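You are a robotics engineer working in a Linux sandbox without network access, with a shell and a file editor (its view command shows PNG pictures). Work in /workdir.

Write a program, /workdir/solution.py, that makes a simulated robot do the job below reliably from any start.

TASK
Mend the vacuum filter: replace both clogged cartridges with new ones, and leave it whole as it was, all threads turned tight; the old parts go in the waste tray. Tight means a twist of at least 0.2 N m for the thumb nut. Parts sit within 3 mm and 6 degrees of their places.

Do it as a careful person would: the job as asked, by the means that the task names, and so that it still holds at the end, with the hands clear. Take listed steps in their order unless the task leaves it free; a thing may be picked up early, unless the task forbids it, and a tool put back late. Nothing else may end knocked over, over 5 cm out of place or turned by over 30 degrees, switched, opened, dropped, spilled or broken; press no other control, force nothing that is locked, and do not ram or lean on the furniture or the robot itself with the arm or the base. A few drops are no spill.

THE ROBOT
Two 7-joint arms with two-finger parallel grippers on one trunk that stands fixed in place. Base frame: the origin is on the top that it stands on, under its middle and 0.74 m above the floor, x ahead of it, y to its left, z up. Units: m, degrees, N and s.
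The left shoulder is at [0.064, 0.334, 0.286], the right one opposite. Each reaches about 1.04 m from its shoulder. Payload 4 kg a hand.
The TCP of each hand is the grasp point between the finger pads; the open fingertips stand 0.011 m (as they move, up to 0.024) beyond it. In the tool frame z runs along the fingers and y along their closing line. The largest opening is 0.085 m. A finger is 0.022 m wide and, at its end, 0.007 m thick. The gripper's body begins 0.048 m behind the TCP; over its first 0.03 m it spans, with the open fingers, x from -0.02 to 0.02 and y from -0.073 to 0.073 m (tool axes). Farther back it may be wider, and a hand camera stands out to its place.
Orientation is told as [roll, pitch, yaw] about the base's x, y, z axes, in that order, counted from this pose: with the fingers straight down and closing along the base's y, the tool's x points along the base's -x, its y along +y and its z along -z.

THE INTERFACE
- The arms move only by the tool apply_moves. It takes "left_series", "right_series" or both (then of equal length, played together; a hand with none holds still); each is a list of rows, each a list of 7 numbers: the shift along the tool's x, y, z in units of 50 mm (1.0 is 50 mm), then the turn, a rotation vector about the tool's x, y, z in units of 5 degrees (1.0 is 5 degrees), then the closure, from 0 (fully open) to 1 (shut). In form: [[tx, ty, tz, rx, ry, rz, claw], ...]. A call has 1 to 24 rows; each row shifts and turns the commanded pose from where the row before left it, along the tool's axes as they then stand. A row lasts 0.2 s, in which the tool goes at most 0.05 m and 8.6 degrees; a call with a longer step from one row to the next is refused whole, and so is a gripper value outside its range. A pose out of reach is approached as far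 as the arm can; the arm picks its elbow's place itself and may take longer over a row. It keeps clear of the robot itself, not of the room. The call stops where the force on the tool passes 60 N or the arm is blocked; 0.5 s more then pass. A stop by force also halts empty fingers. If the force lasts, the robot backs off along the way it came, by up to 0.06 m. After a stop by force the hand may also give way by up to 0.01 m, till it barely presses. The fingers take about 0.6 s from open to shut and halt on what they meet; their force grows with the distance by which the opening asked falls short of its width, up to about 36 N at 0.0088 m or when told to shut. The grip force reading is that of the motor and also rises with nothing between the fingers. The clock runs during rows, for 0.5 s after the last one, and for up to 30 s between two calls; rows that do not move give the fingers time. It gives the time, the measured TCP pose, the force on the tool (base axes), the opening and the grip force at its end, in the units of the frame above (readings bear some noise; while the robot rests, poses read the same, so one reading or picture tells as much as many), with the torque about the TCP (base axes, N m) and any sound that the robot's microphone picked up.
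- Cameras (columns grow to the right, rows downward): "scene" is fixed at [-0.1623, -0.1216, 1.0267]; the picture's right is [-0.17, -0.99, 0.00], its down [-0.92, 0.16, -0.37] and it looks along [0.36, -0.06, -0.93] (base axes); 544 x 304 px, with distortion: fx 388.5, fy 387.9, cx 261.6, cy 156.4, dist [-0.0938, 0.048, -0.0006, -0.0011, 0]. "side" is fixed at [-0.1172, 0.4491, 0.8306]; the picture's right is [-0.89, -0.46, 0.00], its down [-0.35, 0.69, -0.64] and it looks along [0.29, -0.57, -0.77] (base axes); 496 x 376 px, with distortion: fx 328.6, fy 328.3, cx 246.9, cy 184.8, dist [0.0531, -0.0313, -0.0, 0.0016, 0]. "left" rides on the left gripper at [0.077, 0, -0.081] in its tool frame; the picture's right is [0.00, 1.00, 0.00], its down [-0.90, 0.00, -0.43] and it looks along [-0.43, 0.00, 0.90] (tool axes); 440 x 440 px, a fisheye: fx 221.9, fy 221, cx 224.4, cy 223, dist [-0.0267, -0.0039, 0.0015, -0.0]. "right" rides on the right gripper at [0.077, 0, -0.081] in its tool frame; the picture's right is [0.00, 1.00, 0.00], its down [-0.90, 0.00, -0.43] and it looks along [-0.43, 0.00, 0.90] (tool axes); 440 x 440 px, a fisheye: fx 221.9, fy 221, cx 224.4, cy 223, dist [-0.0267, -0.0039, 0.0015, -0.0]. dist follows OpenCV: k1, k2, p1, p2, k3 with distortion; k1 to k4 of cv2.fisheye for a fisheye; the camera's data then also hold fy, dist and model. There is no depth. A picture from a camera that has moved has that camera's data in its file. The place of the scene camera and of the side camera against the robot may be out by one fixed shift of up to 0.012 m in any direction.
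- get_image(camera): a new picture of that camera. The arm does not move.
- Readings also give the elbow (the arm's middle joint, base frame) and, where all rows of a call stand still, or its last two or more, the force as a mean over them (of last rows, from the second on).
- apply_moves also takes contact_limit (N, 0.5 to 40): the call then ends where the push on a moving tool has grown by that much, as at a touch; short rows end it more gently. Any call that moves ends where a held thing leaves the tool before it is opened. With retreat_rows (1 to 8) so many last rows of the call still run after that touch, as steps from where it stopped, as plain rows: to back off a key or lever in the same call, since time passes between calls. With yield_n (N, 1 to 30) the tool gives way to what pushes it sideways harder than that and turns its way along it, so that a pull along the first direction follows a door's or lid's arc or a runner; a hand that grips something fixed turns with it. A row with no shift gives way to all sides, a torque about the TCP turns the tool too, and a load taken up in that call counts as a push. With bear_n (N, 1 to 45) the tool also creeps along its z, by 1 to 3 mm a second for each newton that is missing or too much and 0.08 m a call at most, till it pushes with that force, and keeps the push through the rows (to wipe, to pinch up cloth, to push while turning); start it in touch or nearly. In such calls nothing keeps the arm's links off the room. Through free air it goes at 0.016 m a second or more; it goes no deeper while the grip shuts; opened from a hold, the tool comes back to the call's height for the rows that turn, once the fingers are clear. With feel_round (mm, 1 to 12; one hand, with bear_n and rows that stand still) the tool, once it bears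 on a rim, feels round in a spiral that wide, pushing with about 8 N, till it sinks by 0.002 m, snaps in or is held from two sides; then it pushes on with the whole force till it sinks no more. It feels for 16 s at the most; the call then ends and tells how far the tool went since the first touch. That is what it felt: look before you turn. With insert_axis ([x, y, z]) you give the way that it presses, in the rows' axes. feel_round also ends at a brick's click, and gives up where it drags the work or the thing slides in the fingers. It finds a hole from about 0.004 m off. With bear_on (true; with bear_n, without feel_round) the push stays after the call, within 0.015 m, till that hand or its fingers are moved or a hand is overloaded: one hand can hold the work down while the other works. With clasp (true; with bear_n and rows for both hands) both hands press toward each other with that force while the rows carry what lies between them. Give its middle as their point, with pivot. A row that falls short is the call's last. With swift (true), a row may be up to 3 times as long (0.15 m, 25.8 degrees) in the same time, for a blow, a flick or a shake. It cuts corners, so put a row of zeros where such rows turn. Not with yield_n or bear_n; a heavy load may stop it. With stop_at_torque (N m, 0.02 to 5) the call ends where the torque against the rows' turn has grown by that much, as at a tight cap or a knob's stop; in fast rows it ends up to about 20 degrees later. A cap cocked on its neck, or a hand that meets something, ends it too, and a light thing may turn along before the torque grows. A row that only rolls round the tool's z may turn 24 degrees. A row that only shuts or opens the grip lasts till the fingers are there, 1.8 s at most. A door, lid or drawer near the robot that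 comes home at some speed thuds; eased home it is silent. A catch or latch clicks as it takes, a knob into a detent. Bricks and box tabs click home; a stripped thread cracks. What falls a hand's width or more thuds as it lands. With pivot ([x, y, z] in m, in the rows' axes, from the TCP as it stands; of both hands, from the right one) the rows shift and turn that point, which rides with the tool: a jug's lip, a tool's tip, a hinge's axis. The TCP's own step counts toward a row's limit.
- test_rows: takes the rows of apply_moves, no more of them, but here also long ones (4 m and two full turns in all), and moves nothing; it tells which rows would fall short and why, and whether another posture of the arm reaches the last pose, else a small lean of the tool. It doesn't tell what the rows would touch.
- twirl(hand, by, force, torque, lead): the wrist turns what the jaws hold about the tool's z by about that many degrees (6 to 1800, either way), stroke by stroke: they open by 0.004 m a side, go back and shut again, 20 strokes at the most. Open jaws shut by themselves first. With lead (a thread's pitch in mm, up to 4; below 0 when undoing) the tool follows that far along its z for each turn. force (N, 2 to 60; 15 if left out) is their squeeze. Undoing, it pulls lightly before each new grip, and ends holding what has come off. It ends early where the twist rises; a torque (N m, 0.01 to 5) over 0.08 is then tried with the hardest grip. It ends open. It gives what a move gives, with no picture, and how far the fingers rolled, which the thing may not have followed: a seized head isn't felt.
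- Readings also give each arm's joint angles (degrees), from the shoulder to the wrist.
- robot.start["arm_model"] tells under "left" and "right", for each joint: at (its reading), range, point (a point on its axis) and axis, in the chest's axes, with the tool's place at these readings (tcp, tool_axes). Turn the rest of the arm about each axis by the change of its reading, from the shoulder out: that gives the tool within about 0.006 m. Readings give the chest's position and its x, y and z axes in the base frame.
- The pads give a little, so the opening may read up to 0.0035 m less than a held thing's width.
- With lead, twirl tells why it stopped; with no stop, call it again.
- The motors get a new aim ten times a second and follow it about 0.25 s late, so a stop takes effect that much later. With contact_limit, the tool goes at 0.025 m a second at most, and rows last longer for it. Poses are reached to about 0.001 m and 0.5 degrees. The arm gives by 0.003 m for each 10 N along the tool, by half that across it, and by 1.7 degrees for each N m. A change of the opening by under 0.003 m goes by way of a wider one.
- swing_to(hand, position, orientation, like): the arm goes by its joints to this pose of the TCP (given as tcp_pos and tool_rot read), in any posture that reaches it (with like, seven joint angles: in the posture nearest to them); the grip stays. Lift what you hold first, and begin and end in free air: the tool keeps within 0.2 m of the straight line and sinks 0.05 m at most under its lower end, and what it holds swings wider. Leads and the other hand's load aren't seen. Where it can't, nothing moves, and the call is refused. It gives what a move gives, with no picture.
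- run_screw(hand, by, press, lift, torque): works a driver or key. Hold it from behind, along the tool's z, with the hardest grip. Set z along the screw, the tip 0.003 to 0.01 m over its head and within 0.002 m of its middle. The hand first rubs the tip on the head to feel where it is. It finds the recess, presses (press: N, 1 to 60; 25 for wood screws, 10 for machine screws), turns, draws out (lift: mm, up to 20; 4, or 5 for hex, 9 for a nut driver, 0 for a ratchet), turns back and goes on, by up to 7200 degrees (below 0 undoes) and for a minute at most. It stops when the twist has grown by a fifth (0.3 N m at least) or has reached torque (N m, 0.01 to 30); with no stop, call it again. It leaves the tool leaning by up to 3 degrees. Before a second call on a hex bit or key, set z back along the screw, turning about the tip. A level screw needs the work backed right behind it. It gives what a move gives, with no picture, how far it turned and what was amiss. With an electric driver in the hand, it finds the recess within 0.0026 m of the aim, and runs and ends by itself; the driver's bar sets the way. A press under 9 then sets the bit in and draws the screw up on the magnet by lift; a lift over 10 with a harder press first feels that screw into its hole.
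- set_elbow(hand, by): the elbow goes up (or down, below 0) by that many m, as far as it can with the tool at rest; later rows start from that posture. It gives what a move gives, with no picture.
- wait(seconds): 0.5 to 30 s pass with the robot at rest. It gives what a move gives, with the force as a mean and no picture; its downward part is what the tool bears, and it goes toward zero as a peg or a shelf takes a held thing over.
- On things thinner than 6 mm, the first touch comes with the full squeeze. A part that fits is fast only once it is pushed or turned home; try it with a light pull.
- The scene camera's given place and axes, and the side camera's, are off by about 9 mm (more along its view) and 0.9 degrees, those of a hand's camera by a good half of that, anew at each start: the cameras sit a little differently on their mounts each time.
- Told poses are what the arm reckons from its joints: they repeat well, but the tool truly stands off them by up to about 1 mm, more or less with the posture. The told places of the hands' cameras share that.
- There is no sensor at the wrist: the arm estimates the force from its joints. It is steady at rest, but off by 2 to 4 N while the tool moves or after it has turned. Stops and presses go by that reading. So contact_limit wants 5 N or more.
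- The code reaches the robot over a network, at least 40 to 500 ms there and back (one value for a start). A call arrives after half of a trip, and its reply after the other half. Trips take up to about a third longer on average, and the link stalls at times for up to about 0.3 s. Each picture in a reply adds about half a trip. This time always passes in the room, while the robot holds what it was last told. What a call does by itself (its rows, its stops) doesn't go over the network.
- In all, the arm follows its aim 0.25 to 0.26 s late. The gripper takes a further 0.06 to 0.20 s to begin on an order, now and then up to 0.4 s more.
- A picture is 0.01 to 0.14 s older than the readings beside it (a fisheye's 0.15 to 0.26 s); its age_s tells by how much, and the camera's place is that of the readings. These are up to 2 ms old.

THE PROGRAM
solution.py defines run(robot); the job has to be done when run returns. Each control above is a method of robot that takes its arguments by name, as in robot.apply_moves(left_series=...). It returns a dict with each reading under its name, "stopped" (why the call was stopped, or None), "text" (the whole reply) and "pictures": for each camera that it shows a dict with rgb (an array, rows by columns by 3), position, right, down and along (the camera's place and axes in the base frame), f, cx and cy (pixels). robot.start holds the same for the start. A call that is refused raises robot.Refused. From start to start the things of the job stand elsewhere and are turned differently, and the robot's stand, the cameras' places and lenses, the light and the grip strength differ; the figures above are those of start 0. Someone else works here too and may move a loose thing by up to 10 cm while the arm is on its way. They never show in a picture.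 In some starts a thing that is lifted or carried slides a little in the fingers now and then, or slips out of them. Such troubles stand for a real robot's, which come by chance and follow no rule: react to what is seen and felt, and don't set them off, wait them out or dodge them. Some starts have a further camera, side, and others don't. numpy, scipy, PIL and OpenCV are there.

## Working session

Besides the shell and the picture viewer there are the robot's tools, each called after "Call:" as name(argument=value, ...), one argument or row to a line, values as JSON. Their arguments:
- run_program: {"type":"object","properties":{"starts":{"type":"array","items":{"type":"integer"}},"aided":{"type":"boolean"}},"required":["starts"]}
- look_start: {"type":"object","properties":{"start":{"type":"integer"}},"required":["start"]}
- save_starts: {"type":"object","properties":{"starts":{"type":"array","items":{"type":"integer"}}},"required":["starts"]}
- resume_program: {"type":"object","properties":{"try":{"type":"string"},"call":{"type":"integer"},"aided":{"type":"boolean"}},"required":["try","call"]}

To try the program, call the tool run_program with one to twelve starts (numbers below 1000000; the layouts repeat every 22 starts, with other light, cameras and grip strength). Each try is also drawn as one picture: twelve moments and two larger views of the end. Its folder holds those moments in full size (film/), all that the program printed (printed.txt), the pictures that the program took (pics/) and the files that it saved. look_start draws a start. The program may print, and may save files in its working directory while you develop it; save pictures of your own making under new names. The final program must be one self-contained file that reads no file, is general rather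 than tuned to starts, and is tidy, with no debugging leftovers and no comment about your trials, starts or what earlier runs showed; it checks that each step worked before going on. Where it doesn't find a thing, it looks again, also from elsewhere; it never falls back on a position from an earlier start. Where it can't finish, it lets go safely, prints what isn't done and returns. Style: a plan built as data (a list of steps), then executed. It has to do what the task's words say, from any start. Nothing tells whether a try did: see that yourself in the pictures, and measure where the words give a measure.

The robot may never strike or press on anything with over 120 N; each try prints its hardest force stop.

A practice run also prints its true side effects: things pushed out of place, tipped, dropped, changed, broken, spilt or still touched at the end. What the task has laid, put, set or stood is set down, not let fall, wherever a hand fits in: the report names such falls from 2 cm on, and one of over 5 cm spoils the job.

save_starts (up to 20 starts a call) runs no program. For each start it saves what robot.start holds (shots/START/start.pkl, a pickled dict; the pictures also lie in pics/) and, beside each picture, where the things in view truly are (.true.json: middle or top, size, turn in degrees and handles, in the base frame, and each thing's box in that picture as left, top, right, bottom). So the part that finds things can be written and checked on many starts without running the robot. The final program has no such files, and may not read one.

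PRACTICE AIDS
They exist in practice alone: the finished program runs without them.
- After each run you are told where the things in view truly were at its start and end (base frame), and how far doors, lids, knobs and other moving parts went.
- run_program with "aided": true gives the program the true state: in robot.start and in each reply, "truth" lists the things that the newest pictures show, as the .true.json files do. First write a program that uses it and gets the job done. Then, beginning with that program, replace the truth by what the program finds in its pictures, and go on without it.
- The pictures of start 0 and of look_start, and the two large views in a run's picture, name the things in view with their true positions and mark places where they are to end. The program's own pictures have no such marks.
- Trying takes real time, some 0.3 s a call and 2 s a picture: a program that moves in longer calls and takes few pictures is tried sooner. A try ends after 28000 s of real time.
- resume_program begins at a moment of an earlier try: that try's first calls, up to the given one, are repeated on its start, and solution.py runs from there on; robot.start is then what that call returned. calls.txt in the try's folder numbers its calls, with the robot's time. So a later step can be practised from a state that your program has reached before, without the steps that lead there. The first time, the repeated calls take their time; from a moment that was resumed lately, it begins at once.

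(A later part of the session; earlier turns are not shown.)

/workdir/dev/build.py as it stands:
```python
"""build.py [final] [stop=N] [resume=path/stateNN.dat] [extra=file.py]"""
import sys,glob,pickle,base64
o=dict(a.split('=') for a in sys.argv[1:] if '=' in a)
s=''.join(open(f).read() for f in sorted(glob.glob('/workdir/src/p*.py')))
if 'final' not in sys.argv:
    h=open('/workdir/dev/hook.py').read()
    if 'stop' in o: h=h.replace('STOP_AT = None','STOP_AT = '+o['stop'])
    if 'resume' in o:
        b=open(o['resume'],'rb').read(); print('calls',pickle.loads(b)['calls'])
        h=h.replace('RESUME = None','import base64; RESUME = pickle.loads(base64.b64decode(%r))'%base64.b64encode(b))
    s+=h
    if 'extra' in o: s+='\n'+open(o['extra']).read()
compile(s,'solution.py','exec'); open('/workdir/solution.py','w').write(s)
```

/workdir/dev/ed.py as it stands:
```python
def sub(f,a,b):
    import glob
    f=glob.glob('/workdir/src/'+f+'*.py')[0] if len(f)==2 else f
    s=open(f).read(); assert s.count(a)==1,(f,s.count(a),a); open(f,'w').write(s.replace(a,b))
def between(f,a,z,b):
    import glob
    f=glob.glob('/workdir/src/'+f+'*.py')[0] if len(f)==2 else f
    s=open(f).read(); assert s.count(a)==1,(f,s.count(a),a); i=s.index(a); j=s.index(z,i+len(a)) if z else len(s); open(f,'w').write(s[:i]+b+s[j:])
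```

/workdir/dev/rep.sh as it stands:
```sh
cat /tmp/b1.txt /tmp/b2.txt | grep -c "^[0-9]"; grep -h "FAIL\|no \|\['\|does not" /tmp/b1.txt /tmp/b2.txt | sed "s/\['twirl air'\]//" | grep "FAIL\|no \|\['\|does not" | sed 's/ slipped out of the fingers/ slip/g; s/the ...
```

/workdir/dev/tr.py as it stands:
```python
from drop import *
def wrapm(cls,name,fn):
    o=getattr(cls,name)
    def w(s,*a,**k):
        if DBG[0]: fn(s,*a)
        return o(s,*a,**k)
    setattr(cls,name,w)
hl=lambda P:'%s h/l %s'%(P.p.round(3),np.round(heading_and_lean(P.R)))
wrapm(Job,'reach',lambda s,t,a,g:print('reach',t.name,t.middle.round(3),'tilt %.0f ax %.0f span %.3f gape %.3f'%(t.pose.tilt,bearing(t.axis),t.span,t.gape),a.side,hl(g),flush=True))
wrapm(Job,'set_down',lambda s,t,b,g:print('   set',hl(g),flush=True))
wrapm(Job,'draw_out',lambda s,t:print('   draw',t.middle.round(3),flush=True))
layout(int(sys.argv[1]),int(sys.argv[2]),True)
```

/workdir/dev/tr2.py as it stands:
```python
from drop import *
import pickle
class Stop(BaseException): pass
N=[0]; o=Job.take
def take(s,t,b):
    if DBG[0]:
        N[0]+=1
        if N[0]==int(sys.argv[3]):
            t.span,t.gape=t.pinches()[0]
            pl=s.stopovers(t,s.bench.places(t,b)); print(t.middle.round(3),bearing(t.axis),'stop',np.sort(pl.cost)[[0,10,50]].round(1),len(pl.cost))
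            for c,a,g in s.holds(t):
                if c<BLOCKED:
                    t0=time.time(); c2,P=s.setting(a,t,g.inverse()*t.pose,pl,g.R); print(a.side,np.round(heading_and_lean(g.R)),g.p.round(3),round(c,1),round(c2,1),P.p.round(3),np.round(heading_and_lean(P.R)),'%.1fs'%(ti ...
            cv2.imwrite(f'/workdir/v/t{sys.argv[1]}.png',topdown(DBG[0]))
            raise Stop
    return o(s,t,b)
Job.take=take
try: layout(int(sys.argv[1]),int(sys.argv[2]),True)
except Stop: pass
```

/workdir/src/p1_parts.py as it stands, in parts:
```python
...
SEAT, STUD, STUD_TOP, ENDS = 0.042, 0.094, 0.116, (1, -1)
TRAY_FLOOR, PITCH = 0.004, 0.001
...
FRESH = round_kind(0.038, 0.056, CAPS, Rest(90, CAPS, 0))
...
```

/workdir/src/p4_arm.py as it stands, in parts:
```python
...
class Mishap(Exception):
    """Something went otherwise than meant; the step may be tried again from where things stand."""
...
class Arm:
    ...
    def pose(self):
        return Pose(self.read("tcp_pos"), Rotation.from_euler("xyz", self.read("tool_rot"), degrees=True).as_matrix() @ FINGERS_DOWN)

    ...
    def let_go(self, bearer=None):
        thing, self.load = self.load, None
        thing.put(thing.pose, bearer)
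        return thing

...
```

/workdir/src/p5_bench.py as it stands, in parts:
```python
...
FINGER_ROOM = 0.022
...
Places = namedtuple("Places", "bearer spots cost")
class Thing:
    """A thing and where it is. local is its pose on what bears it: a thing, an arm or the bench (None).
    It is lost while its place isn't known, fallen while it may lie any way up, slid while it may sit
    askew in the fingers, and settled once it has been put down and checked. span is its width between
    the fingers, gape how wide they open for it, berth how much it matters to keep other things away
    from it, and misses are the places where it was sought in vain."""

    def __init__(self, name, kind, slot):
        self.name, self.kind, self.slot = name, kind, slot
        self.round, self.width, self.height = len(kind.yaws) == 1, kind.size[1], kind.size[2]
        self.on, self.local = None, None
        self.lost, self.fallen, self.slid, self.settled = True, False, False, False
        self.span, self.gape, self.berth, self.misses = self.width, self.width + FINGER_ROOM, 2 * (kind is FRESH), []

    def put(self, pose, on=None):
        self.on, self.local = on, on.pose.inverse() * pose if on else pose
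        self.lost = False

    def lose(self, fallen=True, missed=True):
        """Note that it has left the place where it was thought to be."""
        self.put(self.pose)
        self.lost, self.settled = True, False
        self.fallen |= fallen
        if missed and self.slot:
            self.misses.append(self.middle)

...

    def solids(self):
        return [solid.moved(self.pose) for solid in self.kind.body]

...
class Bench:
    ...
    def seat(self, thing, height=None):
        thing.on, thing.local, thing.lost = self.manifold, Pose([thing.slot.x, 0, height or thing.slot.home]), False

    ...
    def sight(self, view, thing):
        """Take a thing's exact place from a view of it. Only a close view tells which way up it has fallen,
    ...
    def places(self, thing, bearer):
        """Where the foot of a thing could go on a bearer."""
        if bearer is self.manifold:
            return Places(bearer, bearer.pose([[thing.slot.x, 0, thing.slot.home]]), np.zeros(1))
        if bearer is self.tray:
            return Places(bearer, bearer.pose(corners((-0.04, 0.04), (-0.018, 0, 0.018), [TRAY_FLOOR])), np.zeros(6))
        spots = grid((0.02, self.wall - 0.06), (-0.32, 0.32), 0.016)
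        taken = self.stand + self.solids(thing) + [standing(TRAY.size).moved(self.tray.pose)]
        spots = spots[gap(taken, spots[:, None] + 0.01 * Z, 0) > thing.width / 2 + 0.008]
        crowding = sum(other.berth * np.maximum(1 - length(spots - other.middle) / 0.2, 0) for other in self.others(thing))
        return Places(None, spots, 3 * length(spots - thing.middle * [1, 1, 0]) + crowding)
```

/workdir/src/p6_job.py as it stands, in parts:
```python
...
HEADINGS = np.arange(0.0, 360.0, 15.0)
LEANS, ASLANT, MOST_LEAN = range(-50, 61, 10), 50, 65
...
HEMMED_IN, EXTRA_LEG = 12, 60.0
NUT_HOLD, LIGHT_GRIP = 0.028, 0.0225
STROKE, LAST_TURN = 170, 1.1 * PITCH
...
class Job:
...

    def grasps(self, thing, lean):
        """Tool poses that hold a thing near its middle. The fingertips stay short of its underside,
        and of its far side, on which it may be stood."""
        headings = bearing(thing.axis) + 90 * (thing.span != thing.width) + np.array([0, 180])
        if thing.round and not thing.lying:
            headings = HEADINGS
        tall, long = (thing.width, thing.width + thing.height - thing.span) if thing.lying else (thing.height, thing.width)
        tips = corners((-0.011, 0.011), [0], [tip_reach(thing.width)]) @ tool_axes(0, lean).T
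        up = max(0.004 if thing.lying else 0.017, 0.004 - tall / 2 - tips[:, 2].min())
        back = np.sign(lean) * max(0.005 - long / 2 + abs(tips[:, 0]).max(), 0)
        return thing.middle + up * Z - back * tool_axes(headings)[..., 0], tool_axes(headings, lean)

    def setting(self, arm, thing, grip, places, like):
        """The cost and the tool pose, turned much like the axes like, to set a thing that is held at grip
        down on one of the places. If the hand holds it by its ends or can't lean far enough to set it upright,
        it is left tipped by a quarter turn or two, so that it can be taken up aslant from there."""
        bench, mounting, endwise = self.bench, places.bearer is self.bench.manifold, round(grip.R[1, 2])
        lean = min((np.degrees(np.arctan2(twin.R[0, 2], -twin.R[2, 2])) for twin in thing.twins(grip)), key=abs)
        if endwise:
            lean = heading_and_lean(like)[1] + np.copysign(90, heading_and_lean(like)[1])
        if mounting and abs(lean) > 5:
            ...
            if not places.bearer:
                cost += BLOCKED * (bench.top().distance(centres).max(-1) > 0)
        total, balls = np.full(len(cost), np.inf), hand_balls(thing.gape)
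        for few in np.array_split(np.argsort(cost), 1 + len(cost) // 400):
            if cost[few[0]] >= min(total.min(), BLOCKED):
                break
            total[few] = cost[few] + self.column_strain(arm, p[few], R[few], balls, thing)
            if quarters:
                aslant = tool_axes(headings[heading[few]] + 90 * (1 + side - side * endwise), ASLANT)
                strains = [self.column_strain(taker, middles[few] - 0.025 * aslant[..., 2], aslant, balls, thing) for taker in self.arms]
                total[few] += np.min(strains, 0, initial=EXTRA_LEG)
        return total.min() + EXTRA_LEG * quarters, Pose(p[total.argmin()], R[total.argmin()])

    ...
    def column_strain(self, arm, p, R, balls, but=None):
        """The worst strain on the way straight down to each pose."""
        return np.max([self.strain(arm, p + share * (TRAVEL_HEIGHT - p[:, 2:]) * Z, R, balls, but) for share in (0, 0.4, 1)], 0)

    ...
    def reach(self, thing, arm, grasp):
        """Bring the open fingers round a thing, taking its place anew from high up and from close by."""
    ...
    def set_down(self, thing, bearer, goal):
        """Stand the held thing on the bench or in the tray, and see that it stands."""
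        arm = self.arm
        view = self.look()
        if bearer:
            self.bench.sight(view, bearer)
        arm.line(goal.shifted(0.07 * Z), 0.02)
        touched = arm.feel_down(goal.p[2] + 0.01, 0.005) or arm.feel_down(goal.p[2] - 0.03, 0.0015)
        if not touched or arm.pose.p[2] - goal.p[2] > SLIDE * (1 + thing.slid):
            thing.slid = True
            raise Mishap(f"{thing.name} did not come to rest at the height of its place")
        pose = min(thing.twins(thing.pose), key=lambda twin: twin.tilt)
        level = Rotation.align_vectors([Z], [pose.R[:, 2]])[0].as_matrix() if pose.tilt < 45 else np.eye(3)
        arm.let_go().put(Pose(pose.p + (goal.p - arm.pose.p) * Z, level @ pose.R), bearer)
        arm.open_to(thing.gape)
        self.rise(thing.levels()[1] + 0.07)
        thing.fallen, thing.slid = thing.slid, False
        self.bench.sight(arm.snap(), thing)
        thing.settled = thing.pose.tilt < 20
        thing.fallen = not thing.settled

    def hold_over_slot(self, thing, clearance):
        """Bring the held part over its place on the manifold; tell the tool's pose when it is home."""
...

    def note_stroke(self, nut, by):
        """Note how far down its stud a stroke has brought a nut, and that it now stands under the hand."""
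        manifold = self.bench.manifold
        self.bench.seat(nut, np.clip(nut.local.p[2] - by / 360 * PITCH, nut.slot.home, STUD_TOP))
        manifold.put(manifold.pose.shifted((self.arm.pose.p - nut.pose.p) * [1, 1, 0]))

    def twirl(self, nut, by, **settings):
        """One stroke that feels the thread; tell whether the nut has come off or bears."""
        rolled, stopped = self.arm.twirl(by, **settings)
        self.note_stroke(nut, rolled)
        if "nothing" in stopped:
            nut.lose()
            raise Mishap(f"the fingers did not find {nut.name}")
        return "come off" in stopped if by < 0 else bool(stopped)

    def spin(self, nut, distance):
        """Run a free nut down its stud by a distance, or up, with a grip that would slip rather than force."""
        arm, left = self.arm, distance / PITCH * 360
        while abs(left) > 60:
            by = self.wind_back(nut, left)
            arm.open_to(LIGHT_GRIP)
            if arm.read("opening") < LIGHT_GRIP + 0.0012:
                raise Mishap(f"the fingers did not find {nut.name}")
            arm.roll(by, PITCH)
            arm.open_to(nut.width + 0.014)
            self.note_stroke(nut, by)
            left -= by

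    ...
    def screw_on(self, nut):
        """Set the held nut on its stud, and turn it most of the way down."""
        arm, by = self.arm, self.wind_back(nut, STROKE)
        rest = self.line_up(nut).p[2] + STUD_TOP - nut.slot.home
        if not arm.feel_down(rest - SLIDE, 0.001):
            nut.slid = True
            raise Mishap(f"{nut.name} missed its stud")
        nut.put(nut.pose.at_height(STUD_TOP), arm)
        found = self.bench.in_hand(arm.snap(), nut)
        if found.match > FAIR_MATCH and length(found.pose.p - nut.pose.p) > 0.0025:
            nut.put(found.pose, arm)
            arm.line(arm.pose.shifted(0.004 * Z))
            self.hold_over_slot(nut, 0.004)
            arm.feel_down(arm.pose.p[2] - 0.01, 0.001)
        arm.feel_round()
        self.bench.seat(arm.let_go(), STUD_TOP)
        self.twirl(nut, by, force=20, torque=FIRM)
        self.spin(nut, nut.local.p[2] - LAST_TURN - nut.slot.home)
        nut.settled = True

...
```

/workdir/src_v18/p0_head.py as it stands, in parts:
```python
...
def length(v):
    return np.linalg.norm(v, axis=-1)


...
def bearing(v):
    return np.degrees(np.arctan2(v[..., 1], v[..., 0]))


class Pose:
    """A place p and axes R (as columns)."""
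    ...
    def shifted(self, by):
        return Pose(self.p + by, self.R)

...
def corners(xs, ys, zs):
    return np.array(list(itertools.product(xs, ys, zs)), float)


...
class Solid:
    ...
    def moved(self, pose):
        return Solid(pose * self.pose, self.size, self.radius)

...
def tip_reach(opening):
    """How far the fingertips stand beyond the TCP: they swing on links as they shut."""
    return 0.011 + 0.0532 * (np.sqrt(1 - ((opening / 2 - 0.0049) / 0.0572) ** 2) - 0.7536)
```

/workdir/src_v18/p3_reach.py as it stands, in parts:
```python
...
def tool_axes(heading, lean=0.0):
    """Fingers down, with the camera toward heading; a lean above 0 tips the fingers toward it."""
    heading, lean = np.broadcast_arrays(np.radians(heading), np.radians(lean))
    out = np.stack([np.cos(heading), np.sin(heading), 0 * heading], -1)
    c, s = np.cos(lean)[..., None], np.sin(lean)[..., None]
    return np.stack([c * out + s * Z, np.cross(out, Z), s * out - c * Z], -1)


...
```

```bash
cd /workdir/dev; cp -r ../src ../src_v19; python3 - <<'E'
from ed import *
between('p6','    def note_stroke(','    def spin(','''    def note_stroke(self, nut, by):
        """Note how far down its stud a stroke has brought a nut."""
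        self.bench.seat(nut, np.clip(nut.local.p[2] - by / 360 * PITCH, nut.slot.home, STUD_TOP))

    def note_stray(self, nut, share):
        """Note that the filter has followed the hand by a share of the way from a nut's stud; tell that way's length."""
        manifold, stray = self.bench.manifold, (self.arm.pose.p - nut.pose.p) * [1, 1, 0]
        manifold.put(manifold.pose.shifted(share * stray))
        return length(stray)

    def twirl(self, nut, by, **settings):
        """One stroke that feels the thread; tell whether the nut has come off or bears. The hand gives way
        meanwhile, with the filter or along the nut; if it has strayed, it is set on anew by sight."""
        arm = self.arm
        rolled, stopped = arm.twirl(by, **settings)
        self.note_stroke(nut, rolled)
        if "nothing" in stopped:
            nut.lose()
            raise Mishap(f"the fingers did not find {nut.name}")
        off = "come off" in stopped
        if self.note_stray(nut, 0.5) > STRAY and not off:
            self.reach(nut, arm, Pose(nut.pose(NUT_HOLD * Z), tool_axes(arm.pose.yaw)))
        return off if by < 0 else bool(stopped)

''')
sub('p6','NUT_HOLD, LIGHT_GRIP = 0.028, 0.0225','NUT_HOLD, LIGHT_GRIP, STRAY = 0.028, 0.0225, 0.0035')
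sub('p6','''        self.bench.seat(arm.let_go(), STUD_TOP)
''','''        self.bench.seat(arm.let_go(), STUD_TOP)
        self.note_stray(nut, 1)
''')
E
grep -n "def note_stroke" -A32 ../src/p6*| tail -14; python3 build.py; sleep 200; sh rep.sh | grep "FAIL\|^[0-9]*$"; timeout 200 python3 tr.py 5 12 | head -12
```

```text
507-        off = "come off" in stopped
508-        if self.note_stray(nut, 0.5) > STRAY and not off:
509-            self.reach(nut, arm, Pose(nut.pose(NUT_HOLD * Z), tool_axes(arm.pose.yaw)))
510-        return off if by < 0 else bool(stopped)
511-
512-    def spin(self, nut, distance):
513-        """Run a free nut down its stud by a distance, or up, with a grip that would slip rather than force."""
514-        arm, left = self.arm, distance / PITCH * 360
515-        while abs(left) > 60:
516-            by = self.wind_back(nut, left)
517-            arm.open_to(LIGHT_GRIP)
518-            if arm.read("opening") < LIGHT_GRIP + 0.0012:
519-                raise Mishap(f"the fingers did not find {nut.name}")
520-            arm.roll(by, PITCH)
271
2 20 FAIL takes 1 cpu 94 [dropped nut 1 [0.046 0.049 0.009] 0 ]; nut 1 slip; 11x NOHAND nut 1 
5 12 FAIL takes 56 cpu 253 [dropped bowl 2 [0.101 0.059 0.034] 180 ]; bowl 2 slip; 11x bowl 2 does not get to the bench 
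9 19 FAIL takes 1 cpu 62 [dropped yoke [0.112 0.109 0.006] 0 ]; yoke slip; 11x NOHAND yoke 
10 14 FAIL takes 56 cpu 146 [dropped old c 2 [0.184 0.197 0.019] 90 ]; old c 2 slip; 11x old c 2 does not get to the tray 
14 11 FAIL takes 11 cpu 201 [dropped bowl 1 [ 0.248 -0.054 0.028] 90 ]; bowl 1 slip; miss bowl 1; nut 1 mv; 9x miss bowl 1 ['hand-bowl 1@take/take_up/open_to']
15 10 FAIL takes 1 cpu 34 [dropped yoke [0.056 0.019 0.006] 0 ]; yoke slip; miss yoke; 10x NOHAND yoke 
15 19 FAIL takes 1 cpu 58 [dropped yoke [0.079 0.034 0.006] 0 ]; yoke slip; miss yoke; 10x NOHAND yoke 
16 12 FAIL takes 1 cpu 20 [dropped bowl 2 [0.084 0.001 0.028] 90 ]; bowl 2 slip; 11x NOHAND bowl 2 
17 10 FAIL takes 1 cpu 59 [dropped yoke [0.076 0.025 0.006] 0 ]; yoke slip; 11x NOHAND yoke 
20 10 FAIL takes 2 cpu 45 [dropped yoke [0.19 0.151 0.006] 0 ]; yoke slip; 11x NOHAND yoke 
21 10 FAIL takes 3 cpu 41 [dropped yoke [ 0.085 -0.018 0.006] 0 ]; yoke slip; miss yoke; 10x NOHAND yoke 
reach bowl 2 [0.172 0.143 0.064] tilt 0 ax 0 span 0.056 gape 0.078 right [0.172 0.143 0.081] h/l [-60. -10.]
   [dropped bowl 2 [0.101 0.059 0.034] 180 ]
lift off the second bowl: bowl 2 slipped out of the fingers
reach bowl 2 [0.101 0.058 0.034] tilt 180 ax -10 span 0.056 gape 0.078 right [0.101 0.058 0.051] h/l [15.  0.]
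   set [ 0.244 -0.08   0.051] h/l [15.  0.]
reach bowl 2 [ 0.243 -0.081  0.034] tilt 180 ax -69 span 0.056 gape 0.078 left [ 0.243 -0.081  0.051] h/l [-135.  -20.]
   set [ 0.42  -0.32   0.051] h/l [150. -20.]
reach bowl 2 [ 0.42  -0.321  0.034] tilt 180 ax -138 span 0.056 gape 0.078 left [ 0.42  -0.321  0.051] h/l [150. -20.]
   set [ 0.42  -0.32   0.051] h/l [150. -20.]
reach bowl 2 [ 0.421 -0.319  0.034] tilt 180 ax -133 span 0.056 gape 0.078 left [ 0.421 -0.319  0.051] h/l [150. -20.]
   set [ 0.42  -0.32   0.051] h/l [150. -20.]
reach bowl 2 [ 0.42  -0.321  0.034] tilt 180 ax -124 span 0.056 gape 0.078 left [ 0.42  -0.321  0.051] h/l [150. -20.]Traceback (most recent call last):
  File "/workdir/dev/tr.py", line 12, in <module>
    layout(int(sys.argv[1]),int(sys.argv[2]),True)
    ~~~~~~^^^^^^^^^^^^^^^^^^^^^^^^^^^^^^^^^^^^^^^^
  File "/workdir/dev/drop.py", line 21, in layout
    g=one(k,i,f,verbose)
  File "/workdir/dev/drop.py", line 14, in one
    if L or not ok: print(k,i,'OK' if ok else 'FAIL','takes %d cpu %.0f'%(g.takes-n0,time.time()-t0),'; '.join(L).replace('cartridge','c'),sorted(set(g.hits)) or '',flush=True)
                    ~~~~~^^^^^^^^^^^^^^^^^^^^^^^^^^^^^^^^^^^^^^^^^^^^^^^^^^^^^^^^^^^^^^^^^^^^^^^^^^^^^^^^^^^^^^^^^^^^^^^^^^^^^^^^^^^^^^^^^^^^^^^^^^^^^^^^^^^^^^^^^^^^^^^^^^^^^^^
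BrokenPipeError: [Errno 32] Broken pipe
Exception ignored on flushing sys.stdout:
BrokenPipeError: [Errno 32] Broken pipe
```

```bash
cd /workdir/dev; (python3 tr2.py 5 12 5 > /tmp/t3.txt 2>&1 &) ; python3 tr2.py 10 14 5; cat /tmp/t3.txt
```

```text
   [dropped old cartridge 2 [0.184 0.197 0.019] 90 ]
put the second clogged cartridge in the tray: old cartridge 2 slipped out of the fingers
[0.197 0.319 0.019] -64.69731483691268 stop [3.1 4.  7.8] 184
right [115.  20.] [0.197 0.319 0.029] 3.5 81.9 [0.196 0.32  0.029] [115.  20.] 0.1s
right [-65. -20.] [0.197 0.319 0.029] 3.8 81.9 [0.196 0.32  0.029] [-65. -20.] 0.2s
right [115.  30.] [0.197 0.319 0.029] 4.3 1975.3 [0.204 0.314 0.028] [-140.  -60.] 0.4s
right [-65. -30.] [0.197 0.319 0.029] 4.9 1246.2 [0.203 0.252 0.028] [25. 60.] 0.1s
right [115.  40.] [0.197 0.319 0.028] 6.3 1155.3 [ 0.183 -0.295  0.028] [ 70. -50.] 0.3s
```

```bash
sleep 30; cat /tmp/t3.txt
```

```text
   [dropped bowl 2 [0.101 0.059 0.034] 180 ]
lift off the second bowl: bowl 2 slipped out of the fingers
[ 0.421 -0.319  0.034] -133.03177728415406 stop [0.  1.1 1.9] 173
left [150. -20.] [ 0.421 -0.319  0.051] 1.1 120.7 [ 0.42  -0.32   0.051] [150. -20.] 0.2s
left [-45.  20.] [ 0.421 -0.319  0.051] 1.5 121.3 [ 0.404 -0.32   0.051] [-30.  20.] 0.2s
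left [150. -30.] [ 0.421 -0.319  0.051] 1.5 1123.5 [ 0.405 -0.312  0.028] [-30.  60.] 0.2s
left [-15.  30.] [ 0.421 -0.319  0.051] 1.8 2093.2 [ 0.404 -0.316  0.028] [165. -60.] 0.4s
left [165. -40.] [ 0.421 -0.319  0.051] 2.0 125.0 [ 0.068 -0.204  0.028] [-165.   50.] 0.1s
left [-15.  40.] [ 0.421 -0.319  0.051] 2.3 1271.5 [0.029 0.209 0.028] [-60. -50.] 0.3s
right [150.   0.] [ 0.421 -0.319  0.051] 2.5 121.7 [ 0.404 -0.32   0.051] [150.   0.] 0.1s
left [150. -50.] [ 0.421 -0.319  0.051] 2.6 122.6 [ 0.404 -0.316  0.028] [-15.  40.] 0.2s
left [-30.  50.] [ 0.421 -0.319  0.051] 2.8 123.0 [ 0.404 -0.316  0.028] [165. -40.] 0.3s
right [-60.  20.] [ 0.421 -0.319  0.051] 3.0 126.0 [0.02  0.192 0.051] [150.  20.] 0.3s
left [-30.  60.] [ 0.421 -0.319  0.051] 3.4 122.5 [ 0.404 -0.316  0.028] [165. -30.] 0.3s
right [135. -30.] [ 0.421 -0.319  0.051] 3.9 1399.3 [0.405 0.312 0.028] [30. 60.] 0.1s
right [120. -10.] [ 0.421 -0.319  0.051] 3.9 126.3 [0.02  0.192 0.051] [-30. -10.] 0.4s
right [-60.  30.] [ 0.421 -0.319  0.051] 4.6 2040.2 [ 0.1   -0.204  0.028] [165. -60.] 0.3s
right [135. -20.] [ 0.421 -0.319  0.051] 5.4 126.2 [0.02  0.192 0.051] [-30. -20.] 0.4s
right [135. -40.] [ 0.421 -0.319  0.051] 10.0 1231.9 [0.035 0.216 0.028] [150.  50.] 0.1s
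right [-45.  10.] [ 0.421 -0.319  0.051] 11.3 126.4 [0.02  0.192 0.051] [150.  10.] 0.3s
```

```bash
cd /workdir/dev; python3 - <<'E'
from ed import *
sub('p6','''                strains = [self.column_strain(taker, middles[few] - 0.025 * aslant[..., 2], aslant, balls, thing) for taker in self.arms]
                total[few] += np.min(strains, 0, initial=EXTRA_LEG)
''','''                strains = [self.column_strain(taker, middles[few] + offsets, axes, balls, thing) for taker in self.arms]
                total[few] += np.min(strains, 0, initial=EXTRA_LEG / 2)
''')
sub('p6','''                aslant = tool_axes(headings[heading[few]] + 90 * (1 + side - side * endwise), ASLANT)
''','''                facing = headings[heading[few]] + 90 * (1 + side - side * endwise)
                offsets, axes = thing.grasp_offsets(facing, ASLANT, quarters == 1, thing.width), tool_axes(facing, ASLANT)
''')
between('p6','    def grasps(','    def setting(','''    def grasps(self, thing, lean):
        """Tool poses that hold a thing."""
        headings = bearing(thing.axis) + 90 * (thing.span != thing.width) + np.array([0, 180])
        if thing.round and not thing.lying:
            headings = HEADINGS
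        return thing.middle + thing.grasp_offsets(headings, lean, thing.lying, thing.span), tool_axes(headings, lean)

''')
sub('p5','''    def solids(self):
        return [solid.moved(self.pose)''','''    def grasp_offsets(self, headings, lean, lying, span):
        """From its middle to a TCP that holds it. The fingertips stay short of its underside,
        and of its far side, on which it may be stood."""
        tall, long = (self.width, self.width + self.height - span) if lying else (self.height, self.width)
        tips = corners((-0.011, 0.011), [0], [tip_reach(self.width)]) @ tool_axes(0, lean).T
        up = max(0.004 if lying else 0.017, 0.004 - tall / 2 - tips[:, 2].min())
        back = np.sign(lean) * max(0.005 - long / 2 + abs(tips[:, 0]).max(), 0)
        return up * Z - back * tool_axes(headings)[..., 0]

    def solids(self):
        return [solid.moved(self.pose)''')
sub('p5','''    from it, and misses are the places where it was sought in vain."""''','''    from it. misses are the places where it was sought in vain, halts those where it was left tipped."""''')
sub('p5','''        self.span, self.gape, self.berth, self.misses = self.width, self.width + FINGER_ROOM, 2 * (kind is FRESH), []
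''','''        self.span, self.gape, self.berth = self.width, self.width + FINGER_ROOM, 2 * (kind is FRESH)
        self.misses, self.halts = [], []
''')
sub('p5','''        return Places(None, spots, 3 * length(spots - thing.middle * [1, 1, 0]) + crowding)''','''        tried = sum(length((spots - halt)[:, :2]) < 0.05 for halt in thing.halts)
        return Places(None, spots, 3 * length(spots - thing.middle * [1, 1, 0]) + crowding + 15 * tried)''')
sub('p6','''        thing.fallen = not thing.settled
''','''        thing.fallen = not thing.settled
        thing.halts = [] if thing.settled else thing.halts + [thing.middle]
''')
E
python3 build.py; pkill -f drop.py; (timeout 3400 python3 drop.py 0:11 > /tmp/b1.txt 2>&1 &); timeout 3400 python3 drop.py 11:22 > /tmp/b2.txt 2>&1; while pgrep -f "drop.py 0" >/dev/null -x; do sleep 5; done
```

```text
Still running in the background as job /tmp/bash_jobs.1000/172ebc322633 (pid 10292).
```

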